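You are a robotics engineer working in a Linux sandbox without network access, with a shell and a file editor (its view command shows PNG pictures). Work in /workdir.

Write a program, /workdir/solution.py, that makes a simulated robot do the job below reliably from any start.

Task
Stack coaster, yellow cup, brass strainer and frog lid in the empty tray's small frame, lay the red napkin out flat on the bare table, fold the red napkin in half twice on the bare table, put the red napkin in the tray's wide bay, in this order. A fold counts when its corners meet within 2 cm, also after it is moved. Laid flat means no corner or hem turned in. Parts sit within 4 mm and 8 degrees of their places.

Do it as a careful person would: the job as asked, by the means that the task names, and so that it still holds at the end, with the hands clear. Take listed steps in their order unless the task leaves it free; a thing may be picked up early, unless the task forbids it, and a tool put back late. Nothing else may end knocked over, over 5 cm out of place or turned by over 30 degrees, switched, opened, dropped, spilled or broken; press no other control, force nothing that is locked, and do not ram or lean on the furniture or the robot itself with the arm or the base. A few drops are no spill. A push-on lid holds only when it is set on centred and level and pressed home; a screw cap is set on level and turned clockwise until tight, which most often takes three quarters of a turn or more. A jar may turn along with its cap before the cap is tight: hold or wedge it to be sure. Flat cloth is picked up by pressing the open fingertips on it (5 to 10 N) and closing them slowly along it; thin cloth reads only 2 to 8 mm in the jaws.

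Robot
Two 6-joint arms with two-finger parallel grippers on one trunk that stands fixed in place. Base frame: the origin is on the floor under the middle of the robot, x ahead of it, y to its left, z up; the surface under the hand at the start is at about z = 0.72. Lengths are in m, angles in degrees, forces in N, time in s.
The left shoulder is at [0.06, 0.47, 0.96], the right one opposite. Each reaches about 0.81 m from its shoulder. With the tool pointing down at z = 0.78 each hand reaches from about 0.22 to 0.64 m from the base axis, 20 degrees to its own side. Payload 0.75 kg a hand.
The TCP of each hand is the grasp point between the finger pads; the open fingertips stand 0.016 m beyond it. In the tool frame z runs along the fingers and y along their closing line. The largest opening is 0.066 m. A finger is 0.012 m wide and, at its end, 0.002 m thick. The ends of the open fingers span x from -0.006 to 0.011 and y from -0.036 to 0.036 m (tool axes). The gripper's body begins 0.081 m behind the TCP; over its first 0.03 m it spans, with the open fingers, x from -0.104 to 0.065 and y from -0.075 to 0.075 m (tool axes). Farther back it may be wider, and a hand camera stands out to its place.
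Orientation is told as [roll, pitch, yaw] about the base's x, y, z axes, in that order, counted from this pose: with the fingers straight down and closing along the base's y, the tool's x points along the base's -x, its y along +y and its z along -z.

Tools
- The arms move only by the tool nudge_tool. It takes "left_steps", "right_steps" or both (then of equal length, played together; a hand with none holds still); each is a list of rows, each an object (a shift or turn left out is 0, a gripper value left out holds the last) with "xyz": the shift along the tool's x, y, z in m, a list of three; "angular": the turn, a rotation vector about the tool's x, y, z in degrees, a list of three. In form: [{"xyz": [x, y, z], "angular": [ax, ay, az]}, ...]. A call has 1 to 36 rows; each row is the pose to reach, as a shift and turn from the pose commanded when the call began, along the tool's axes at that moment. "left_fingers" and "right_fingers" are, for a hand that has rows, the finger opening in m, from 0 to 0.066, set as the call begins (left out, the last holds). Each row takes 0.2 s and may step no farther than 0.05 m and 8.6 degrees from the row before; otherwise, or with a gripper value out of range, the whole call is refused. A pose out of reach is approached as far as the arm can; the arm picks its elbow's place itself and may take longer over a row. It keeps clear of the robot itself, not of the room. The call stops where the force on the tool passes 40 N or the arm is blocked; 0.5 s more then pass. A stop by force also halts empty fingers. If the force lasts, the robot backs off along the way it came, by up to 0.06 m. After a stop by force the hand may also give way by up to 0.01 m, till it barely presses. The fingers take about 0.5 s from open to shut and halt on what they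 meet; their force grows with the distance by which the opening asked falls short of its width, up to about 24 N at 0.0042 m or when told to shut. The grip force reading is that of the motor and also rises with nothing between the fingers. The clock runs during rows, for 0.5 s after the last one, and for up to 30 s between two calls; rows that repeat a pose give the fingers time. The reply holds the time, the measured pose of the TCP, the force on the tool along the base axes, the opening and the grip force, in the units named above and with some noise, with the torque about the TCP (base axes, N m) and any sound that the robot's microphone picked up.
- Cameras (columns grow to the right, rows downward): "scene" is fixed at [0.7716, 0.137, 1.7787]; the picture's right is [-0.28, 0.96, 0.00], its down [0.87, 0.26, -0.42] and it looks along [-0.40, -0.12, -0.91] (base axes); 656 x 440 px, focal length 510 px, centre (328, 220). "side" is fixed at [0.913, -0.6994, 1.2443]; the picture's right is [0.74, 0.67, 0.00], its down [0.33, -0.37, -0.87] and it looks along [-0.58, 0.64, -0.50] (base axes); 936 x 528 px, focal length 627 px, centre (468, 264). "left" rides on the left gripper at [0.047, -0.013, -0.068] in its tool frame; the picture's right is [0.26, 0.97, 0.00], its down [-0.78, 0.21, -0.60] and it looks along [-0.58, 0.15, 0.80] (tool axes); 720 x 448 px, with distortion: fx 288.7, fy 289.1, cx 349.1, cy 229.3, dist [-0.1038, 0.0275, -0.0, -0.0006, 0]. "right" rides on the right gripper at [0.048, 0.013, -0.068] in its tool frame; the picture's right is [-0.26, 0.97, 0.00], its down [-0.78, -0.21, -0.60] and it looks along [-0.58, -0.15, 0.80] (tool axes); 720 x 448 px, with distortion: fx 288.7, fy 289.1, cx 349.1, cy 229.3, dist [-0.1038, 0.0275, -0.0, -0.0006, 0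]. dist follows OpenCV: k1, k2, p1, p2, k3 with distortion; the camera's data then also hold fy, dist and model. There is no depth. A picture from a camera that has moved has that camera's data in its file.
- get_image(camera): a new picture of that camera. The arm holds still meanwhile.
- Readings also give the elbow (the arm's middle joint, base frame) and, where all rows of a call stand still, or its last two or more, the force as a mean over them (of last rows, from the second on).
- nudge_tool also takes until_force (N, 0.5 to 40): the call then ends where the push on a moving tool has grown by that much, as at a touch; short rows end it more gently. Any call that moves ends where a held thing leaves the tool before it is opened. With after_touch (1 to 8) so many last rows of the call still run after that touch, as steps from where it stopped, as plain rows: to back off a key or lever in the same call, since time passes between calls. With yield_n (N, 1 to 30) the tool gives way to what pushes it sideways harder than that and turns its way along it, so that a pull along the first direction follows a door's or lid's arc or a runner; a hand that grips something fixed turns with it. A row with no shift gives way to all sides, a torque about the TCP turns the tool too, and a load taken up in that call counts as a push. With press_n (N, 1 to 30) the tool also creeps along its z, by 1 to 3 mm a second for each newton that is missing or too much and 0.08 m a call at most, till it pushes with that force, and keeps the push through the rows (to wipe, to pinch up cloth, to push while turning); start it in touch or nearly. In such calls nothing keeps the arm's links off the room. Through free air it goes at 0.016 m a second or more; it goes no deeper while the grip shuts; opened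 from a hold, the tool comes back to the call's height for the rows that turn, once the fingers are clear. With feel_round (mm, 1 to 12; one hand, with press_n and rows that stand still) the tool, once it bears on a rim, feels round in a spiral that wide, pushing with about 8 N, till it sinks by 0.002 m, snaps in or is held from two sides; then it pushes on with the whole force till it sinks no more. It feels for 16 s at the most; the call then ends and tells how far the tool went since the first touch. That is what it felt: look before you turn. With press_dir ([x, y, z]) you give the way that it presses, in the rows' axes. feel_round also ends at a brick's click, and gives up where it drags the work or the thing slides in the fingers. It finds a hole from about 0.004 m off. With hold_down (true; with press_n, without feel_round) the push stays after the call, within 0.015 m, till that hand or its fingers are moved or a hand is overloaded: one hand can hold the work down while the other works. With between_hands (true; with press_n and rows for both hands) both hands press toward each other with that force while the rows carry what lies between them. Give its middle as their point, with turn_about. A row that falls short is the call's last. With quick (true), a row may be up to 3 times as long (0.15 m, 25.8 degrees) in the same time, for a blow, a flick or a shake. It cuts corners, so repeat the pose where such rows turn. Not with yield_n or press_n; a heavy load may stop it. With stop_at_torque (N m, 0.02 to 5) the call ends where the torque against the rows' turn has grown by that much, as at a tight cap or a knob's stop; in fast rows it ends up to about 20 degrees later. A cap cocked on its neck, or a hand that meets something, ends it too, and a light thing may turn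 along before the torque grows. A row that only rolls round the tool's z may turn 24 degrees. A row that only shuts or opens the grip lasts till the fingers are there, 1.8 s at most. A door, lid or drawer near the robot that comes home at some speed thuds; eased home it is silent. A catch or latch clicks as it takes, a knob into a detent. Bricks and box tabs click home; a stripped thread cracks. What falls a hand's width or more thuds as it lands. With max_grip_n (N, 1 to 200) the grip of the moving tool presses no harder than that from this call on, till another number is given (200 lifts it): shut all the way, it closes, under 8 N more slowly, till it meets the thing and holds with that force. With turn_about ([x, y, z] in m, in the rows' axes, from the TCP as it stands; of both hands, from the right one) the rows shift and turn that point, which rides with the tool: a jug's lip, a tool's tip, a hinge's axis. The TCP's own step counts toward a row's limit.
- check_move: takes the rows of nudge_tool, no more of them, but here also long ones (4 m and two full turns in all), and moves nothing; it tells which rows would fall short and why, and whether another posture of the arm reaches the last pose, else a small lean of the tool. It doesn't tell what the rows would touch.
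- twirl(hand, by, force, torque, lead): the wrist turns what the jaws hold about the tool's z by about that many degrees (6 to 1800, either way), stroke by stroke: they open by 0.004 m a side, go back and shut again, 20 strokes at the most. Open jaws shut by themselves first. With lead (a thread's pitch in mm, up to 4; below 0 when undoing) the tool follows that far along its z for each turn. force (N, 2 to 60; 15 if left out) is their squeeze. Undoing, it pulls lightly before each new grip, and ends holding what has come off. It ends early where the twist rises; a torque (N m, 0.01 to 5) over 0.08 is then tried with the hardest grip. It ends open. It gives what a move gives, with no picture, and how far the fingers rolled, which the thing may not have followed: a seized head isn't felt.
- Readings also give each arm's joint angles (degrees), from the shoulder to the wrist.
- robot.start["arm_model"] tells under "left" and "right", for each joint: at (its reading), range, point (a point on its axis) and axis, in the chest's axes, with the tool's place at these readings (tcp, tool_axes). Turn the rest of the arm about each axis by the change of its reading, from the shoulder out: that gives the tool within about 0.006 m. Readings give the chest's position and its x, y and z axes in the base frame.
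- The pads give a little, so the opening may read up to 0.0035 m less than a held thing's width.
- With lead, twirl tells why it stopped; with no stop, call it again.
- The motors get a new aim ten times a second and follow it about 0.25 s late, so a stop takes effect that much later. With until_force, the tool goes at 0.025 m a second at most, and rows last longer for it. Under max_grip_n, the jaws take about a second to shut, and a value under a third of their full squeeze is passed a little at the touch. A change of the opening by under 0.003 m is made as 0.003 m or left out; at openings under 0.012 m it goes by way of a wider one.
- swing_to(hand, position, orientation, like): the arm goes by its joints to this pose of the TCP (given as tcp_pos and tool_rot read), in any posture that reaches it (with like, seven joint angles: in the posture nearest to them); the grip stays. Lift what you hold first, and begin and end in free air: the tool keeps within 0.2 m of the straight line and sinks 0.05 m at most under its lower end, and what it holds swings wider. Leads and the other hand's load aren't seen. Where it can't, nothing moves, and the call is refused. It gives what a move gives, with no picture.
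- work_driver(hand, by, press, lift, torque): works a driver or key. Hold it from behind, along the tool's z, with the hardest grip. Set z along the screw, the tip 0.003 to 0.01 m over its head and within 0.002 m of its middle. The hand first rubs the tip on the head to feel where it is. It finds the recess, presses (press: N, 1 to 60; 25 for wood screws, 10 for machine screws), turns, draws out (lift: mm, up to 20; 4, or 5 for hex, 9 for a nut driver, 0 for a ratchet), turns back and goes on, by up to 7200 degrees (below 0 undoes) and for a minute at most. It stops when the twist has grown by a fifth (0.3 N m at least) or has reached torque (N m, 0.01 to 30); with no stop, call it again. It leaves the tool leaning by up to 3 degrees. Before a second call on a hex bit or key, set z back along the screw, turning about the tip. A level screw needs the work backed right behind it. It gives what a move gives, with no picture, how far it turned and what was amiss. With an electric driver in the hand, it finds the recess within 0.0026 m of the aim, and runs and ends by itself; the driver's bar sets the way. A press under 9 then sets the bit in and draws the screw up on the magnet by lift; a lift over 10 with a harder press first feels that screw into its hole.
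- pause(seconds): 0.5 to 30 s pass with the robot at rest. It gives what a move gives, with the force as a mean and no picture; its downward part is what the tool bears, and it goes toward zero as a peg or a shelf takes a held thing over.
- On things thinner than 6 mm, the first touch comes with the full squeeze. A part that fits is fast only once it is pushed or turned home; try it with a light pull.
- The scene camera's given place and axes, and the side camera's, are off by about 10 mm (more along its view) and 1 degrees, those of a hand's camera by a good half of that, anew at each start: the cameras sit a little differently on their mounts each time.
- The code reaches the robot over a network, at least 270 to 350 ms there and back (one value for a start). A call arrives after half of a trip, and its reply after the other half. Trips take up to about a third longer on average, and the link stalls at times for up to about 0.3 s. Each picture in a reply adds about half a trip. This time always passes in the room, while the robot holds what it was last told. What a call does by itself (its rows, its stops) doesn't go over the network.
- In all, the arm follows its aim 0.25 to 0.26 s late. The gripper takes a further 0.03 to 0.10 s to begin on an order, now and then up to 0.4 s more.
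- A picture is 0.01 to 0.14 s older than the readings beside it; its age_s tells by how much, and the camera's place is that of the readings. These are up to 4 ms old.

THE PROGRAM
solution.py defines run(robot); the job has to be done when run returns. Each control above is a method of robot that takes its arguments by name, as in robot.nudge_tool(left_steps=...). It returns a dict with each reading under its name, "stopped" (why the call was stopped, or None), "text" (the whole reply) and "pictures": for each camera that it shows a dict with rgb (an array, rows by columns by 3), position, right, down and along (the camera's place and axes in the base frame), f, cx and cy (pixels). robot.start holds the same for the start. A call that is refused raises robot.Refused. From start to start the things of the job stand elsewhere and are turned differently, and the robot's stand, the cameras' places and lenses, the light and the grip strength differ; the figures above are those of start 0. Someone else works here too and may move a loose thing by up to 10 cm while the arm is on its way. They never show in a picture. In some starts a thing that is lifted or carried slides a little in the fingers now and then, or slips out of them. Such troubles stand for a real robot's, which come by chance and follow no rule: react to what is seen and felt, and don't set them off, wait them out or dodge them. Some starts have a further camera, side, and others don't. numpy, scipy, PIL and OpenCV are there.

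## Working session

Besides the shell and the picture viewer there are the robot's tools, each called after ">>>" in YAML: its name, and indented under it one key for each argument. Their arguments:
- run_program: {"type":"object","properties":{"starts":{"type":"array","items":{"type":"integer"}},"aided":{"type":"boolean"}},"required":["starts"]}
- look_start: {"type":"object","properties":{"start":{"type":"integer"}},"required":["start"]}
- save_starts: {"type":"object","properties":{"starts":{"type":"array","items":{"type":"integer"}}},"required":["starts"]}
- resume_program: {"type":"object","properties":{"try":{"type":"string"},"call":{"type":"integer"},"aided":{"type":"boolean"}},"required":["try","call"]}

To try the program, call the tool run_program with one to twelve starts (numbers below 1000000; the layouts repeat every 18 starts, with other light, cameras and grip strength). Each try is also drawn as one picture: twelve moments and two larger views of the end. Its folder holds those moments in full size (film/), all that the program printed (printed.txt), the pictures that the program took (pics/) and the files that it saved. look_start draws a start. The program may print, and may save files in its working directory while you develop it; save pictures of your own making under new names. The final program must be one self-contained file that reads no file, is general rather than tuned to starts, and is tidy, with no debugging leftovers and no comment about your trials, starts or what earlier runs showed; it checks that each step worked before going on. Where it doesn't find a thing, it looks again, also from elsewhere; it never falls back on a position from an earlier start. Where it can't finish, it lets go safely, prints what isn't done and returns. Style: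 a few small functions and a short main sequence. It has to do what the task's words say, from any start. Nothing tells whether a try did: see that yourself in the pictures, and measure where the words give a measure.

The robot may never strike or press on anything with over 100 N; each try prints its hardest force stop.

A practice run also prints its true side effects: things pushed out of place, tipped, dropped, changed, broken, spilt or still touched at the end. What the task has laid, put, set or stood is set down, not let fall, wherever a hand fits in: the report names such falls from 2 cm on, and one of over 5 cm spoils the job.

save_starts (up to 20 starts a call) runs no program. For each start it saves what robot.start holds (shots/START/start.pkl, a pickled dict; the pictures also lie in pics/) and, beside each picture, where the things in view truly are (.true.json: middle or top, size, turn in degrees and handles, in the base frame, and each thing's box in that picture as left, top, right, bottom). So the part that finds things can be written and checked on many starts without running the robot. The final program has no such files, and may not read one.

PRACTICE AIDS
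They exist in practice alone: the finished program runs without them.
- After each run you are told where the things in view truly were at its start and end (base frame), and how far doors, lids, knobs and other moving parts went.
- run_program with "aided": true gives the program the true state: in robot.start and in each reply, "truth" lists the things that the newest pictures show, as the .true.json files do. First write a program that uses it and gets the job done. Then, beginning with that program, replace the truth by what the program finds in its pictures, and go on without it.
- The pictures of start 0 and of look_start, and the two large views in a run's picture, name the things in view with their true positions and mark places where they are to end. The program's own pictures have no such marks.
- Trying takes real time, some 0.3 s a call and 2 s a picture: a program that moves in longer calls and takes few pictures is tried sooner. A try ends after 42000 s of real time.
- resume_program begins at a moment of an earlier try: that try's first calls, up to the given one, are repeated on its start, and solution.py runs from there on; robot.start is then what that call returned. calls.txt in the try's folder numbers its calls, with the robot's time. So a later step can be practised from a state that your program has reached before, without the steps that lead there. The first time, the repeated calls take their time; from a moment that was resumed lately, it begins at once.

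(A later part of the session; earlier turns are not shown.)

View /workdir/tmp/v.png

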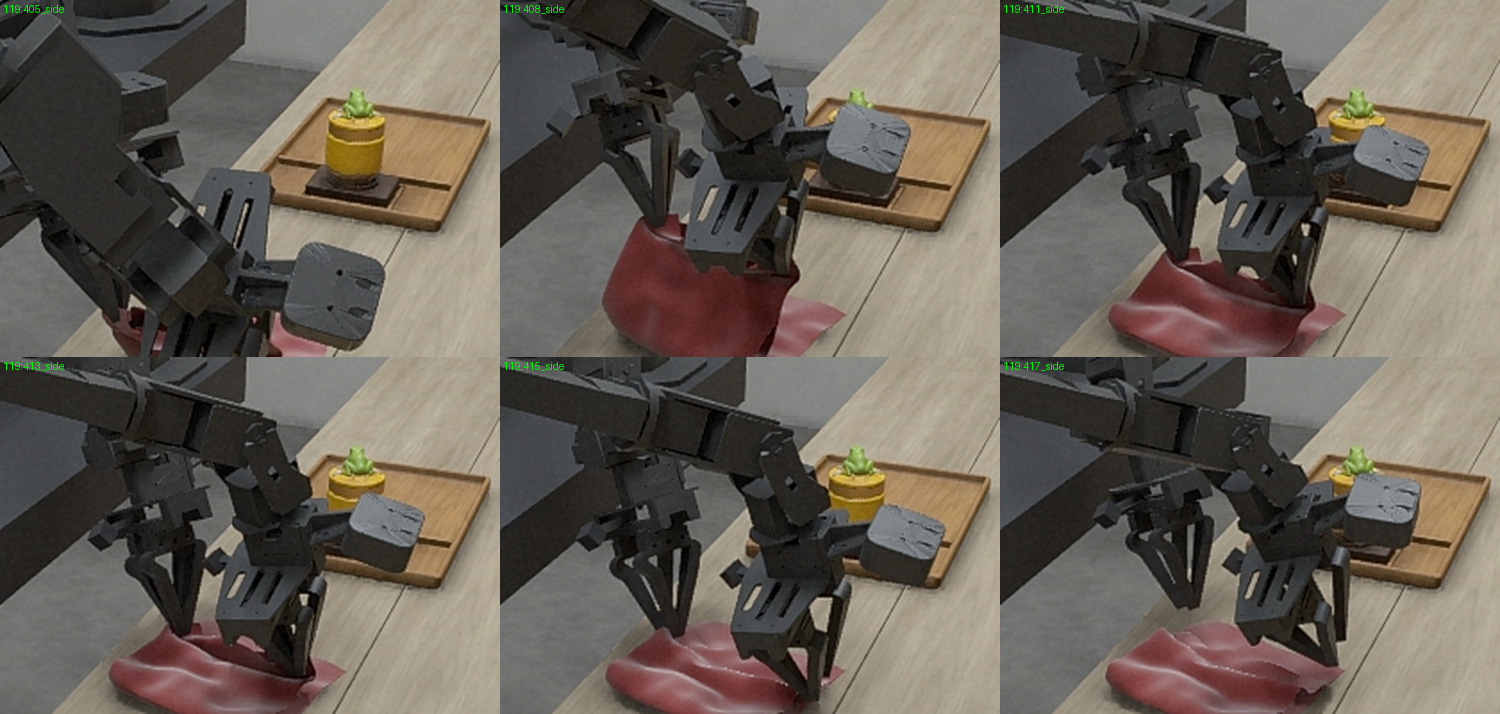

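```bash
cd /workdir && wc -l src/*.py && cat src/a_base.py src/b1_room.py src/b2_robot.py
```

```text
  109 src/a_base.py
   90 src/b1_room.py
  261 src/b2_robot.py
  270 src/c_vision.py
  158 src/d_survey.py
  211 src/e_stack.py
  160 src/f_cloth.py
  146 src/g_lay.py
  206 src/h_fold.py
  215 src/h_turn.py
   29 src/i_main.py
 1855 total
"""Stacks a guest tea set in its tray, then lays out, folds and stows the napkin.

The scene camera finds things and checks each step; the hand cameras calibrate the arms
and measure close up. A hand's pose is that of the point between its fingertips.
Lengths are in metres and angles in degrees unless a comment says otherwise.
"""
import copy
from collections import namedtuple
from contextlib import suppress
from functools import partial
from itertools import permutations, product, takewhile

import cv2
import numpy as np
from scipy import ndimage
from scipy.optimize import least_squares
from scipy.spatial.transform import Rotation

TABLE = 0.72                 # height of the table top
TIP = 0.016                  # fingertips beyond the TCP
OPEN = 0.066                 # largest finger opening
UP = np.array([0.0, 0.0, 1.0])


class Trouble(Exception):
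    """A step that could not be done."""


# ---------------------------------------------------------------- geometry

def turn(vector):
    """Rotation matrix of a rotation vector in radians."""
    return cv2.Rodrigues(np.asarray(vector, float))[0]


def frame(rotation=np.eye(3), position=(0, 0, 0)):
    pose = np.eye(4)
    pose[:3, :3], pose[:3, 3] = rotation, position
    return pose


def level(position, yaw=0.0):
    return frame(turn(UP * np.radians(yaw)), position)


def hand_pose(tip, yaw=0.0, lean=0.0):
    """Fingers down, closing across the heading yaw and leaning toward it."""
    return level(tip, yaw) @ frame(turn([0, -np.radians(lean), 0]) @ np.diag([-1.0, 1, -1]))


def aimed(target, yaw, lean, away):
    """A hand pose at a distance from the target, which then shows clear of the fingers in its camera."""
    return hand_pose(target, yaw, lean) @ frame(position=[0.3 * away - 0.014, 0, -away])


def shifted(pose, by):
    return frame(position=by) @ pose


def nudged(pose, change):
    """The pose after a shift and a turn (radians) about its own origin."""
    return frame(turn(change[3:]) @ pose[:3, :3], pose[:3, 3] + change[:3])


def tilted(pose, yaw, tilt):
    """The hand with its fingers swung toward a heading."""
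    return nudged(pose, np.r_[0, 0, 0, -toward(yaw + 90) * np.radians(tilt)])


def apply(pose, points):
    return np.asarray(points) @ pose[:3, :3].T + pose[:3, 3]


def gap(a, b):
    """Shift and rotation vector (radians) from pose a to pose b, in base axes."""
    return b[:3, 3] - a[:3, 3], Rotation.from_matrix(b[:3, :3] @ a[:3, :3].T).as_rotvec()


def between(a, b, share):
    shift, spin = gap(a, b)
    return frame(turn(spin * share) @ a[:3, :3], a[:3, 3] + shift * share)


def norm(v):
    return np.linalg.norm(v, axis=-1)


def dot(a, b):
    return np.sum(a * b, axis=-1)


def unit(v):
    return v / (norm(v)[..., None] + 1e-12)


def heading(v):
    return np.degrees(np.arctan2(v[1], v[0]))


def toward(yaw):
    return np.array([np.cos(np.radians(yaw)), np.sin(np.radians(yaw)), 0.0])


def wrap(angle, period=360):
    return (angle + period / 2) % period - period / 2


def at_height(point, height):
    return np.array([point[0], point[1], TABLE + height])


# ---------------------------------------------------------------- keeping clear

def hand_balls():
    """Balls that enclose a hand, fingers first: x, y, z and radius in its frame, and the side it opens to."""
    fingers = [(0, side * r / 2, -back, r, side) for back, r in ((.03, .009), (.055, .015), (.08, .021))
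               for side in (-1, 1)]
    rail = [(x, y, -.11, .017, 0) for x in (-.015, .015) for y in (-.06, -.03, 0, .03, .06)]
    camera = [(x, y, -.093, .016, 0) for x in (.04, .053) for y in (-.012, .012)]
    rest = [(-.05, 0, -.125, .025, 0), (-.085, 0, -.125, .028, 0), (-.085, 0, -.15, .025, 0),
            (0, 0, -.15, .04, 0), (0, 0, -.19, .04, 0)]
    return np.array(fingers + rail + camera + rest)


class Room:
    """What the arms must keep clear of, and how far poses fail to."""

    BALLS = hand_balls()
    RADII = np.r_[BALLS[:, 3], [.04] * 5]
    MARGIN = 0.007

    def __init__(self):
        self.boxes, self.edge = {}, None
        self.put("platform", [-.04, 0, .81], [.218, .62, .05])

    def put(self, name, middle, half, yaw=0.0):
        self.boxes[name] = (level(middle, yaw), np.array(half))

    def top_near(self, point, radius):
        """The height of the tallest thing on the table within a radius of a point."""
        return max([TABLE] + [pose[2, 3] + half[2] for pose, half in self.boxes.values() if norm(
            np.maximum(np.abs((point - pose[:3, 3]) @ pose[:3, :2]) - half[:2], 0)) <= radius])

    def bare(self, points, margin):
        """Whether all points lie on the bare table, with a margin to its edge and to the things on it."""
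        return all(point[0] > self.edge + margin and self.top_near(point, margin) == TABLE for point in points)

    def arm_strain(self, arm, poses, width, stretch=0):
        """For a stack of poses: the centres of the arm's balls, and by how much each limit is passed."""
        elbow, wrist, angles = arm.posture(poses)
        local = self.BALLS[:, :3] + np.outer(self.BALLS[:, 4], [0, width / 2, 0])
        hand = np.einsum("nij,kj->nki", poses[:, :3, :3], local) + poses[:, None, :3, 3]
        balls = np.hstack([hand, wrist[:, None] + (elbow - wrist)[:, None] * np.linspace(0, 1, 5)[:, None]])
        span = norm(wrist - arm.shoulder)[:, None]
        down, aside = angles[:, 1:2] * np.cos(np.radians(angles[:, :1])), angles[:, 1:2] * np.sin(np.radians(angles[:, :1]))
        over = [span - 0.57 - stretch, 0.2 - span, (np.abs(angles[:, 1:]) - [118, 162]) / 500, (29 - down - np.hypot(aside, 10)) / 500,
                (TABLE + self.MARGIN + self.RADII - balls[..., 2])[:, 6:]]
        for pose, half in self.boxes.values():
            beyond = np.abs((balls - pose[:3, 3]) @ pose[:3, :3]) - half
            over.append(self.RADII + self.MARGIN - norm(np.maximum(beyond, 0)) - np.minimum(beyond.max(-1), 0))
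        return balls, np.hstack(over)

    def strain(self, poses, widths, moving):
        """By how much the moving arms pass each limit, for stacks of poses of one or both arms."""
        parts = [self.arm_strain(arm, poses[arm], widths[arm]) for arm in poses]
        over = [part[1] for arm, part in zip(poses, parts) if arm in moving]
        if len(parts) == 2:
            apart = norm(parts[0][0][:, :, None] - parts[1][0][:, None]) - self.RADII - self.RADII[:, None]
            over.append((3 * self.MARGIN - apart.min(-1)) / 2)
        return np.maximum(np.hstack(over), 0)

    def ease(self, goals, widths, give, change=None):
        """Poses near the goals that pass no limit, the change that leads to them and the strain left.

        give tells, for each arm that may yield, how readily it does: the shift, then the turns
        about its heading, its closing line and the vertical.
        """
        scale = np.concatenate([np.r_[[g[0]] * 3, np.radians(g[1:])] for g in give.values()])
        last = np.zeros(len(scale)) if change is None else change
        change, probes = last, np.vstack([np.zeros(len(scale)), np.eye(len(scale)) * 0.01])

        def varied(changes):
            poses = {arm: np.repeat(goal[None], len(changes), 0) for arm, goal in goals.items()}
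            for arm, part in zip(give, np.split(changes * scale, len(give), 1)):
                axes = level([0, 0, 0], heading(goals[arm][:3, 1]) - 90)[:3, :3]
                tilt, spin = (Rotation.from_rotvec(part[:, 3:] * share @ axes.T) for share in ([1, 1, 0], [0, 0, 1]))
                poses[arm][:, :3, :3] = (spin * tilt).as_matrix() @ goals[arm][:3, :3]
                poses[arm][:, :3, 3] += part[:, :3]
            return poses

        for count in range(30):
            over = self.strain(varied(change + probes), widths, give) / 0.001
            slope = (over[1:] - over[0]) / 0.01
            step = np.linalg.solve(slope @ slope.T + np.eye(len(scale)), -slope @ over[0] - change + 0.5 * last)
            if norm(step) < 0.01:
                break
            change = change + step / max(1, norm(step) / (0.5 * 0.85 ** count))
        poses = varied(change[None])
        return {arm: poses[arm][0] for arm in give}, change, self.strain(poses, widths, give).max()


# ---------------------------------------------------------------- the robot

# How readily a hand yields, as Room.ease takes it.
FREE = (0.01, 15, 15, 15)    # empty, in the air
HELD = (0, 15, 20, 15)       # with cloth in its fingers
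LEVEL = (0, 0, 15, 4)        # both fingertips at one height


class Arm:
    """Kinematics of one arm, with its lag and the errors that its readings do not show."""

    JOINTS = [0, 1, 3, 4, 5, 6]
    # Spread of the errors: joint zeros (radians), base shift, camera shift and turn.
    SPREAD = np.array([.012, .008, .008, .04, .04, .05] + [.006] * 3 + [.004] * 3 + [.008] * 3)
    # How far friction lets each joint trail its command.
    PLAY = np.radians([.15, .65, .42, .1, .12, .1])

    def __init__(self, side, start):
        model, chest = start["arm_model"][side], np.array(start["chest position"])
        self.side = side
        self.zero = np.radians(model["at"])[self.JOINTS]
        self.limits = np.radians(model["range"])[self.JOINTS]
        self.points = np.array(model["point"])[self.JOINTS] + chest
        self.axes = unit(np.array(model["axis"])[self.JOINTS])
        tool = Rotation.from_matrix(np.array(model["tool_axes"]).T).as_matrix()
        self.tool = frame(tool, model["tcp"] + chest) @ frame(position=UP * TIP)
        self.shoulder = self.points[1]
        self.error, self.wood = np.zeros(len(self.SPREAD)), None
        self.floor = 0.0             # how high the fingertips seem to be when they touch the table
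        self.note(start)
        self.play = np.zeros(6)
        self.take_stock()

    def note(self, reply):
        angles = Rotation.from_euler("xyz", reply[self.side + "_tool_rot"], degrees=True)
        tcp = frame(angles.as_matrix() @ np.diag([-1.0, 1, -1]), reply[self.side + "_tcp_pos"])
        self.read = tcp @ frame(position=UP * TIP)
        self.joints = self.solve(self.read, np.radians(reply[self.side + "_joint angles"])[self.JOINTS])[0]
        self.width = reply[self.side + "_grip_width"]

    def take_stock(self):
        """Counts what the hand has missed so far as done, so that the next move makes up for it."""
        self.sent = self.chain(self.joints + self.play)[0]

    def chain(self, joints):
        """The hand's pose, and a point and the axis of each joint."""
        pose, points, axes = np.eye(4), [], []
        for point, axis, angle in zip(self.points, self.axes, joints - self.zero):
            points.append(apply(pose, point))
            axes.append(pose[:3, :3] @ axis)
            spin = turn(axis * angle)
            pose = pose @ frame(spin, point - spin @ point)
        return pose @ self.tool, np.array(points), np.array(axes)

    def solve(self, pose, joints):
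        """Joint angles near the given ones for a pose, and how far they miss it."""
        for _ in range(25):
            now, points, axes = self.chain(joints)
            miss = np.concatenate(gap(now, pose))
            if norm(miss) < 2e-5:
                break
            slope = np.hstack([np.cross(axes, now[:3, 3] - points), axes]).T
            step = slope.T @ np.linalg.solve(slope @ slope.T + 1e-4 * np.eye(6), miss)
            joints = np.clip(joints + step / max(1, 2 * norm(step)), *self.limits.T)
        return joints, norm(miss)

    def posture(self, poses):
        """For a stack of hand poses: elbows, wrists, and the wrist's swing, bend and roll in degrees."""
        fingers = poses[:, :3, 2]
        wrist = poses[:, :3, 3] - 0.216 * fingers
        span = norm(wrist - self.shoulder)[:, None]
        out = (wrist - self.shoulder) / span
        hinge = unit(np.cross(UP, out))
        along = (span ** 2 + 0.306 ** 2 - 0.3 ** 2) / (2 * span)
        elbow = self.shoulder + out * along + np.cross(out, hinge) * np.sqrt(np.maximum(0.306 ** 2 - along ** 2, 0))
        fore = unit(wrist - elbow)
        axis = unit(np.cross(fore, fingers))
        swing, roll, flat = (np.arctan2(dot(np.cross(a, b), about), dot(a, b)) for a, b, about in (
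            (hinge, axis, fore), (axis, poses[:, :3, 1], fingers), (hinge, poses[:, :3, 1], fingers)))
        bend = np.arccos(np.clip(dot(fore, fingers), -1, 1))
        return elbow, wrist, np.degrees([swing, bend, flat + wrap(roll - flat, 2 * np.pi)]).T

    def halfway(self, a, b):
        """A pose between two, on the way round that the wrist can roll."""
        outward = np.array([heading(pose[:3, 3] - self.shoulder) for pose in (a, b)])
        first, last = outward + wrap([heading(pose[:3, 1]) - 90 for pose in (a, b)] - outward)
        half = np.r_[0, 0, 0, UP * np.radians(last - first) / 2]
        return between(nudged(a, half), nudged(b, -half), 0.5)

    def true_pose(self, joints, error):
        return shifted(self.chain(joints + error[:6])[0], error[6:9])

    @property
    def pose(self):
        return self.true_pose(self.joints, self.error)

    @property
    def tip(self):
        return self.pose[:3, 3]

    def pressing(self, force):
        """The options that make a call press straight down."""
        return {"press_n": force, "press_dir": (-self.pose[2, :3]).tolist()}

    def outline(self):
        """Centres and radii of balls that cover the whole arm."""
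        elbow, wrist, _ = self.posture(self.pose[None])
        links = np.vstack([np.linspace(wrist[0], elbow[0], 12), np.linspace(elbow[0], self.shoulder, 10)])
        hand = Room.BALLS[:, :3] + np.outer(Room.BALLS[:, 4], [0, self.width / 2, 0])
        tips = [(0, side * self.width / 2, -back) for side in (-1, 1) for back in (.005, .017, .042)]
        return (np.vstack([apply(self.pose, np.vstack([hand, tips])), links]),
                np.r_[Room.BALLS[:, 3], [.005, .007, .012] * 2, [.03] * 12, [.045] * 10])

    def lead(self, poses):
        """Commands that take the hand truly through the poses, each with the joints' share of play."""
        joints, anchor, play, last, out = self.joints, self.joints, self.play, self.sent, []
        for pose in poses:
            joints = self.solve(shifted(pose, -self.error[6:9]), joints + self.error[:6])[0] - self.error[:6]
            moved = np.abs(joints - anchor) > 0.001
            play = np.where(moved, self.PLAY * np.sign(joints - anchor), play)
            anchor = np.where(moved, joints, anchor)
            command = self.chain(anchor + play)[0]
            shift, spin = gap(last, command)
            last = between(last, command, 1 / max(1, norm(shift) / 0.046, norm(spin) / 0.11))
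            out.append((last, play))
        return out

    def row(self, command):
        """The step from the last command to this one, as nudge_tool takes it."""
        step = frame(position=UP * TIP) @ np.linalg.inv(self.sent) @ command @ frame(position=-UP * TIP)
        return {"xyz": step[:3, 3].tolist(),
                "angular": Rotation.from_matrix(step[:3, :3]).as_rotvec(degrees=True).tolist()}


class Rig:
    """Both arms and the cameras."""

    def __init__(self, robot):
        self.robot = robot
        self.left, self.right = Arm("left", robot.start), Arm("right", robot.start)
        self.arms = (self.left, self.right)
        self.room, self.stand = Room(), Stand()

    def look(self, arm=None):
        """A new picture from a hand's camera, or else from the scene camera."""
        mount = arm or self.stand
        picture = self.robot.get_image(camera=mount.side)["pictures"][mount.side]
        return View(picture, mount, [other for other in self.arms if other is not arm])

    def strain(self, stations):
        """By how much both hands would pass their limits at these stations, all in all."""
        poses = {arm: np.array([station[arm] for station in stations]) for arm in self.arms}
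        return norm(self.room.strain(poses, {arm: arm.width for arm in self.arms}, self.arms).max(0))

    def ease(self, stations, give, grip=None):
        """The stations, changed so as to keep clear and in reach, and the worst strain that is left."""
        eased, change, worst = [], None, 0.0
        widths = {arm: arm.width if grip is None or arm not in stations[0] else grip for arm in self.arms}
        for goals in stations:
            poses, change, strain = self.room.ease(now(self.arms) | goals, widths, {arm: give for arm in goals}, change)
            eased.append(poses)
            worst = max(worst, strain)
        return eased, worst

    def steer(self, *stations, give=HELD, **options):
        """A move on which the hands turn aside as far as they must, and pass by a station that stops them."""
        way = fill([now(stations[0]), *stations], 0.04, 12)
        way, strain = self.ease(way, give, options.get("grip"))
        if strain > Room.MARGIN:
            raise Trouble("no clear way for the arms")
        for attempt in range(3):
            if self.move(*way, **options):
                return True
            reached = np.argmin([sum(norm(arm.tip - goal[:3, 3]) for arm, goal in goals.items()) for goals in way])
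            way = way[reached + 2:] or way[-1:]
        return False

    def travel(self, goals, over=0.13, give=FREE, speed=0.17, **options):
        """Takes the hands up to a height over the table, across and down to their goals."""
        def raised(pose):
            return shifted(pose, UP * max(0, TABLE + over - pose[2, 3]))

        first, last = ({arm: raised(poses[arm]) for arm in goals} for poses in (now(goals), goals))
        halfway = {arm: arm.halfway(first[arm], last[arm]) for arm in goals}
        return self.steer(first, halfway, last, goals, give=give, speed=speed, **options)

    def move(self, *stations, speed=0.14, grip=None, free=True, **options):
        """Takes the hands through stations, each a pose for every moving arm. True unless stopped.

        What a free move misses, the next one makes up for; not so where a touch may hold it back.
        """
        arms = list(stations[0])
        dense = fill([now(arms), *stations], 0.2 * speed, 5.0)
        plans = {arm: arm.lead([station[arm] for station in dense]) for arm in arms}
        for first in range(0, len(dense), 27):
            part = {arm: plan[first:first + 27] for arm, plan in plans.items()}
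            if not self.send({arm: [arm.row(pose) for pose, _ in plan] for arm, plan in part.items()}, grip, options):
                return False
            for arm, plan in part.items():
                arm.sent, arm.play = plan[-1]
        for arm in arms:
            if free:
                arm.take_stock()
        return True

    def send(self, rows, grip, options):
        call = dict(options)
        for arm in rows:
            call[arm.side + "_steps"] = rows[arm]
            if grip is not None:
                call[arm.side + "_fingers"] = float(grip)
        try:
            reply = self.robot.nudge_tool(**call)
        except self.robot.Refused as refusal:
            raise Trouble(f"a move was refused ({refusal})")
        short = bool(reply["stopped"]) or "out of reach" in reply["text"]
        for arm in self.arms:
            arm.note(reply)
            if reply["stopped"] or (arm in rows and (short or "press_n" in options)):
                arm.take_stock()
        return not short

    def lower(self, goals, hover=0.005, within=0.0012, point=(0, 0, 0)):
        """Stops over the goals to correct what a point of the hand misses, then goes down. False if held up."""
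        def off(arm):
            return norm(apply(arm.pose - goals[arm], point)[:2]) > within

        if not self.move(lifted(goals, hover), speed=0.045):
            return False
        for _ in range(4):
            if arms := list(filter(off, goals)):
                self.move({arm: shifted(goals[arm], UP * (arm.tip[2] - goals[arm][2, 3] - .0005)) for arm in arms})
        return self.move(goals, speed=0.02, free=False) and all(arm.tip[2] < goals[arm][2, 3] + .004 for arm in goals)

    def stay(self, arms, rows=1, grip=None, **options):
        self.send({arm: [{"xyz": [0, 0, 0]}] * rows for arm in arms}, grip, options)
        for arm in arms:
            arm.take_stock()

    def press(self, arm, force, rows, grip=None, **options):
        self.stay([arm], rows, grip, **arm.pressing(force), **options)


def now(arms):
    return {arm: arm.pose for arm in arms}


def lifted(poses, height):
    return {arm: shifted(pose, UP * height) for arm, pose in poses.items()}


def fill(stations, shift, spin):
    """The stations after the first, with more between them so that no step exceeds shift or spin."""
    dense = []
    for last, goals in zip(stations, stations[1:]):
        gaps = [gap(last[arm], goals[arm]) for arm in goals]
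        count = max(1, int(np.ceil(max(max(norm(s) / shift, np.degrees(norm(r)) / spin) for s, r in gaps))))
        dense += [{arm: between(last[arm], goals[arm], (k + 1) / count) for arm in goals} for k in range(count)]
    return dense
```

```bash
cd /workdir && cat src/f_cloth.py src/g_lay.py
```

```text
# ---------------------------------------------------------------- seeing and gripping the napkin

SIDE = 0.268                 # length of a hem as it lies
HOLD = 0.121                 # half the distance between two hands that hold a hem by its corners

Corner = namedtuple("Corner", "tip inward angle")


class Outline:
    """The napkin's outline in a square area of a picture, taken to lie at a height over the table."""

    def __init__(self, view, middle, half, height=0.003):
        cell = max(0.0007, half / 280)
        points = grid(middle[:2] - half, middle[:2] + half, cell, height)
        tints, seen = view.from_above(points)
        red = ndimage.binary_opening(seen & (tints[..., 0] - tints[..., 1] > (.2 if isinstance(view.mount, Arm) else .4)))
        rims = cv2.findContours(red.astype(np.uint8), cv2.RETR_EXTERNAL, cv2.CHAIN_APPROX_NONE)[0]
        rim = max(rims, key=cv2.contourArea, default=np.zeros((1, 1, 2), np.int32))
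        column, row = rim[:, 0].T
        run = np.r_[0, np.cumsum(norm(np.diff(points[row, column], axis=0)))]
        even = np.searchsorted(run, np.arange(0, run[-1] + 1e-6, 0.001)).clip(0, len(run) - 1)
        self.rim = points[row, column][even]
        self.real = ndimage.binary_erosion(seen, iterations=4)[row, column][even]
        self.area = cv2.contourArea(rim) * cell ** 2
        inside = cv2.fillPoly(np.zeros(red.shape, np.uint8), [rim], 1)
        self.middle = points[inside > 0].mean(0)
        self.inner = points[::4, ::4][ndimage.distance_transform_edt(inside)[::4, ::4] * cell > .026]

    def tips(self, span=22, widest=125):
        """Its corners anticlockwise, as judged over span mm of the rim."""
        back, ahead = (unit(np.roll(self.rim, step, 0) - self.rim) for step in (span, -span))
        sharp = np.where(np.cross(ahead, back)[:, 2] > 0, dot(back, ahead), -1) + 1e-9 * np.arange(len(back))
        peaks = (sharp == ndimage.maximum_filter1d(sharp, 2 * span, mode="wrap")) & (sharp > np.cos(np.radians(widest)))
        found = []
        for index in np.flatnonzero(peaks & ndimage.minimum_filter1d(self.real, span, mode="wrap")):
            near, inward = np.take(self.rim, index + np.arange(-6, 7), 0, mode="wrap"), back[index] + ahead[index]
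            found.append(Corner(near[np.argmin(near @ inward)], heading(inward), np.degrees(np.arccos(sharp[index]))))
        return found

    def tip_near(self, point, within, **options):
        """The corner that is nearest to a point, or None."""
        near = [corner for corner in self.tips(**options) if norm((corner.tip - point)[:2]) < within]
        return min(near, key=lambda corner: norm((corner.tip - point)[:2]), default=None)

    def farthest(self, corner, way):
        """The point of the rim near a corner that lies farthest along a way; None if that is out of sight."""
        near = norm((self.rim - corner)[:, :2]) < .045
        index = np.argmax(self.rim @ way + near)
        return self.rim[index] if near[index] and self.real[index] else None

    def squared(self, corner, ways):
        """Where the two outermost edges near a corner would meet, given the ways out across them; None if hidden."""
        tip = self.farthest(corner, ways.sum(0))
        if tip is None:
            return None
        beyond = (self.rim[self.real & (norm(self.rim - tip) < .03)] - tip) @ ways.T
        return at_height(tip + beyond.max(0) @ ways, 0)

    def fills(self, length, width, slack):
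        """Whether it is about a rectangle of this size."""
        size = sorted(cv2.minAreaRect(self.rim[:, :2].astype(np.float32))[1])
        return np.allclose(size, [width, length], atol=slack) and self.area > (.92 - 6 * slack) * size[0] * size[1]

    def corners(self):
        """Its outermost points near left, near right, far right and far left."""
        yaw = wrap(cv2.minAreaRect(self.rim[:, :2].astype(np.float32))[2], 90)
        return np.array([self.rim[np.argmax(self.rim @ toward(yaw + 135 + 90 * k))] for k in range(4)])


def overview(rig, height=0.003):
    """The napkin's outline in the scene picture."""
    return Outline(look_over(rig), np.array([rig.room.edge + .2, TRAY.place[1] - .3]), 0.5, height)


def pinch_pose(tip, inward, bite, yaw, lean):
    """The fingertips on the table either side of a corner, reaching in from its tip as far as the bite."""
    pose = hand_pose([0, 0, 0], yaw, lean)
    end = apply(pose, np.outer(np.linspace(-.006, .011, 18), [1, 0, 0]))
    low = end[:, 2].min()
    return shifted(pose, at_height(tip + toward(inward) * (bite - max(end[end[:, 2] < low + .003] @ toward(inward))), -low))


def stance(rig, arm, tip, inward, width=0.05, bite=0.023):
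    """What the easiest pinch of a corner costs, and its pose as a function of the corner's place."""
    options = [(2 * abs(turn_) + abs(tilt - 10), inward + turn_, tilt)
               for turn_ in range(-30, 31, 5) for tilt in range(-20, 51, 5)]
    poses = np.array([pinch_pose(tip, inward, bite, yaw, tilt) for _, yaw, tilt in options])
    over = rig.room.arm_strain(arm, poses, width)[1].max(1)
    brink = poses[:, 0, 3] - np.abs(poses[:, 0, 1]) * width / 2 < rig.room.edge
    costs = np.array([cost for cost, *_ in options]) + 3000 * np.maximum(over + .003, 0) + NO_WAY * (brink | (over > .005))
    return costs.min(), lambda place: pinch_pose(place, inward, bite, *options[costs.argmin()][1:])


def cheapest(rig, arm, options, width):
    """Of these poses, each with a cost, the best one that the arm can take."""
    over = rig.room.arm_strain(arm, np.array([pose for _, pose in options]), width)[1].max(1)
    return options[np.argmin([cost for cost, _ in options] + 1e4 * np.maximum(over + .008, 0))][1]


def has_cloth(*arms):
    return all(.0006 < arm.width < .012 for arm in arms)


def close_ups(rig, corners, width):
    """Looks at a corner with each hand, and returns where they truly are; None if one is not there."""
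    rig.travel({arm: aimed(at_height(tip, 0), yaw, -5, .08) for arm, (tip, yaw) in corners.items()}, over=.1, grip=width)
    found = {arm: Outline(rig.look(arm), tip, .07).tip_near(tip, .03, widest=140) for arm, (tip, _) in corners.items()}
    return found if all(found.values()) else None


def sweep(rig, goals, width):
    """Sets the open fingertips on the table and shuts them on the cloth between them."""
    rig.steer(lifted(goals, .03), give=(0.003, 10, 10, 5), grip=width, max_grip_n=200)
    rig.lower(goals, hover=.014, within=.002)
    for arm in goals:
        rig.press(arm, 6, 3)
        arm.floor = np.clip(arm.tip[2] - goals[arm][2, 3] + .001, -.005, .002)
        for force in (6, 4, 3):
            if arm.width > .012:
                rig.press(arm, force, 2, grip=0)
    return has_cloth(*goals)


def pinch_corners(rig, corners):
    """Takes a corner of a single layer in each hand."""
    found = close_ups(rig, {arm: (tip, heading(stance(rig, arm, tip, inward)[1](tip)[:3, 1]) - 90)
                            for arm, (tip, inward, _) in corners.items()}, 0.05)
    if found is None:
        return False
    plans = {arm: stance(rig, arm, found[arm][0], corners[arm][1]) for arm in found}
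    return all(cost < NO_WAY for cost, _ in plans.values()) and sweep(
        rig, {arm: pose(found[arm][0]) for arm, (_, pose) in plans.items()}, 0.05)


def edge_pose(point, yaw, lean):
    """A hand with the lowest part of its fingertips on a point."""
    return hand_pose(point, yaw, lean) @ frame(position=[-.0025 - .0085 * np.clip(lean / 8, -1, 1), 0, 0])


def drag(rig, point, by):
    """Presses two fingertips on the cloth and draws it along the table."""
    arm, point = min(rig.arms, key=lambda arm: norm(point + by / 2 - arm.shoulder)), at_height(point, .004)
    touch = {arm: cheapest(rig, arm, [(lean, edge_pose(point, heading(point - arm.shoulder), lean))
                                      for lean in range(0, 46, 5)], .04)}
    rig.travel(lifted(touch, .03), grip=.04)
    rig.move(touch, speed=0.04, free=False)
    rig.press(arm, 3, 3)
    rig.steer({arm: shifted(arm.pose, by + unit(by) * .01)}, give=LEVEL, speed=0.05, **arm.pressing(3))
    rig.steer(lifted(now([arm]), .05), give=FREE)


def let_go(rig, arms, width=0.045):
    """Opens and lifts those of the hands that are not wide open."""
    if arms := [arm for arm in arms if arm.width < .063]:
        rig.stay(arms, grip=width)
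        rig.steer(lifted(now(arms), .05), give=FREE, speed=0.08)




# ---------------------------------------------------------------- laying the napkin out

def lane(room, x, half):
    """The lowest and highest y along which a thing of this half width can be drawn over bare table toward x."""
    free = [y for y in np.arange(DISH.place[1], TRAY.place[1], .005)
            if room.bare([at_height([x + ahead, y], 0) for ahead in np.arange(0, SIDE, .02)], 0.005)]
    if len(free) * .005 < SIDE:
        raise Trouble("there is no room on the table for the napkin")
    half = min(half, (free[-1] - free[0]) / 2)
    return free[0] + half, free[-1] - half


def lay_site(room):
    """Where the middle of the flat napkin's near hem is to lie."""
    x = max(room.edge + .03, .29)
    return at_height([x, np.clip(0, *lane(room, x, SIDE / 2 + .05))], 0)


def take_wad(rig, arm, wad, yaw):
    """Pinches a wad of the heaped napkin lightly, at about this heading."""
    goal = cheapest(rig, arm, [(abs(turn_) + lean, hand_pose(wad, yaw + turn_, lean))
                               for turn_ in range(-70, 71, 10) for lean in range(0, 41, 5)], .06)
    rig.travel({arm: shifted(goal, UP * .07)}, grip=.06, max_grip_n=12)
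    if rig.room.top_near(wad, 0) > TABLE and not still_there(DISH, rig.look(arm)):
        return False
    rig.lower({arm: goal}, hover=.035, within=.002)
    rig.press(arm, 6, 3)
    rig.press(arm, 6, 1, grip=0)
    return arm.width > .002


def draw_out(rig, heap, site):
    """Draws the heap low out of the dish and round a bend, hand after hand, so that two corners trail flat."""
    bend = at_height([site[0] + .075, min(TRAY.place[1] - .225, DISH.place[1] + .39)], .07)
    yaw = (DISH.yaw + 90 + heading(bend - heap)) / 2
    wad = at_height(heap + toward(yaw - 8) * .043, .075)
    way = [*zip(np.linspace(wad, bend - [0, .04, 0], 7), np.linspace(yaw, 88, 7)),
           (bend + [.025, -.015, .005], 70), (bend + [.08, -.02, .05], 50), (bend + [.06, -.07, -.04], 50)]
    for arm, about in ((rig.right, 0), (rig.left, -180)):
        part = list(takewhile(lambda station: norm((station[0] - arm.shoulder)[:2]) < .7, way))
        if len(part) < 2 or not take_wad(rig, arm, at_height(part[0][0], .008), part[0][1] + about):
            return
        twist, way = heading(arm.pose[:3, 1]) - 90 - part[0][1], way[len(part) - 1:]
        part.append((at_height(part[-1][0], .02), part[-1][1]))
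        rig.steer(*[{arm: hand_pose(tip, yaw + twist, 10)} for tip, yaw in part], speed=0.1, free=False)
        let_go(rig, [arm])
        park(rig)


def lies_flat(room, outline):
    """Whether the napkin lies square to the robot on the bare table, stretched out and with four sharp corners."""
    corners = outline.corners()
    sides, diagonals = (norm(corners - np.roll(corners, step, 0)) for step in (1, 2))
    return (sides.min() > .24 and diagonals.min() > .355 and outline.area > .064 and room.bare(corners, 0)
            and abs(heading(corners[2:].sum(0) - corners[:2].sum(0))) < 12
            and all(outline.tip_near(corner, .008, span=16, widest=115) for corner in corners))


def handy(rig, arm, tip, inward, margin=.012, cost=110):
    """Whether a hand can pinch a corner there."""
    return rig.room.bare([tip], margin) and stance(rig, arm, tip, inward)[0] < cost


def fetch(rig, arm, tip, inward):
    """Draws a corner into the reach of the hand that is to pinch it."""
    shifts = [toward(way) * by for way in range(0, 360, 30) for by in (.04, .08, .12, .16)]
    for shift in sorted(shifts, key=lambda shift: norm(tip + shift - arm.shoulder) + 2 * norm(shift)):
        if handy(rig, arm, tip + shift, inward, .02, 90):
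            return drag(rig, tip + toward(inward) * .035, shift)


def best_pair(rig, outline):
    """A corner for each hand: best both ends of a straight hem that does not face the robot, as the last one held does."""
    def cost(pair):
        chord = pair[1].tip - pair[0].tip
        first, last = (np.argmin(norm(outline.rim - corner.tip)) for corner in pair)
        rim = np.roll(outline.rim, -first, 0)[:(last - first) % len(outline.rim) + 1]
        bulge, askew = np.abs(np.cross(rim - rim[0], unit(chord))).max(), wrap(heading(chord) + 90)
        return (bulge + max(.19 - norm(chord), 0) + np.interp(askew, [-180, -105, -40, 0, 40, 105, 180], [.3, 0, 0, .04, .005, .005, .3])
                + sum(max(angle - 98, 0) / 600 - .02 * handy(rig, arm, tip, inward) for arm, (tip, inward, angle) in zip(rig.arms, pair)))

    pairs = [pair for pair in permutations(outline.tips(widest=140), 2) if norm(pair[0].tip - pair[1].tip) > .12]
    if not pairs:
        raise Trouble("cannot see two corners of the napkin")
    return min(pairs, key=cost)


def spread(rig, site, half):
    """Lifts the napkin by the two held corners, twice half apart, and lays it down from its far hem to the site."""
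    def hem(ahead, height, lean=10):
        return {arm: hand_pose(site + [ahead, half * side, height + arm.floor], -45 * side, lean)
                for arm, side in zip(rig.arms, (1, -1))}

    far = min(.345, .675 - site[0])
    rig.steer(lifted(now(rig.arms), .04), speed=0.08)
    rig.steer(hem(.08, .15), hem(.2, .31, 35), hem(far, .30, 55), give=(0.003, 15, 20, 15), free=False)
    rig.steer(hem(far - .005, .245, 55), hem(.205, .21, 35), hem(.125, .16, 20), hem(.055, .08), hem(.012, .025),
              give=(0.002, 15, 20, 15), speed=0.1, free=False)
    rig.steer(hem(.002, .006), speed=0.06, free=False)


def trails_flat(rig, site):
    """Whether the napkin lies stretched out beyond the hands, with both far corners sharp."""
    outline = Outline(rig.look(), site + [SIDE / 2, 0, 0], .22)
    far = [outline.tip_near(site + [.25, side * SIDE / 2, 0], .05, span=16, widest=115) for side in (1, -1)]
    return all(far) and norm(far[0].tip - far[1].tip) > .25 and all(
        norm(corner.tip - arm.tip) > .236 for corner, arm in zip(far, rig.arms))


def lay_by(rig, pair, site):
    """Lays the napkin out by two corners. False if it did not come to that."""
    corners = dict(zip(rig.arms, pair))
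    DBG('hem', corners)
    for arm, (tip, inward, _) in corners.items():
        if not handy(rig, arm, tip, inward):
            fetch(rig, arm, tip, inward)
            return False
    if not pinch_corners(rig, corners):
        return False
    sharp = all(corner.angle < 105 for corner in pair)
    spread(rig, site, HOLD if sharp else np.clip(norm(pair[0].tip - pair[1].tip) / 2, .085, HOLD))
    if sharp and has_cloth(*rig.arms) and not trails_flat(rig, site):
        spread(rig, site, HOLD)
    return True


def lay_out(rig):
    """Lays the napkin out flat on the bare table.

    Its wrinkles shorten one diagonal. The layers of the folds line up best if that one starts at the near left.
    """
    lays = 0
    for attempt in range(P.get('lay', 14)):
        outline, site = overview(rig), lay_site(rig.room)
        diagonals = norm(outline.corners()[:2] - outline.corners()[2:])
        if lies_flat(rig.room, outline) and (diagonals[0] < diagonals[1] + .002 or lays > 2):
            return
        with suppress(Trouble):
            if norm((outline.middle - DISH.place)[:2]) < .15:
                draw_out(rig, overview(rig, .02).middle, site)
            else:
                lays += lay_by(rig, best_pair(rig, outline), site)
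        let_go(rig, rig.arms)
    raise Trouble("the napkin does not lie flat")
```

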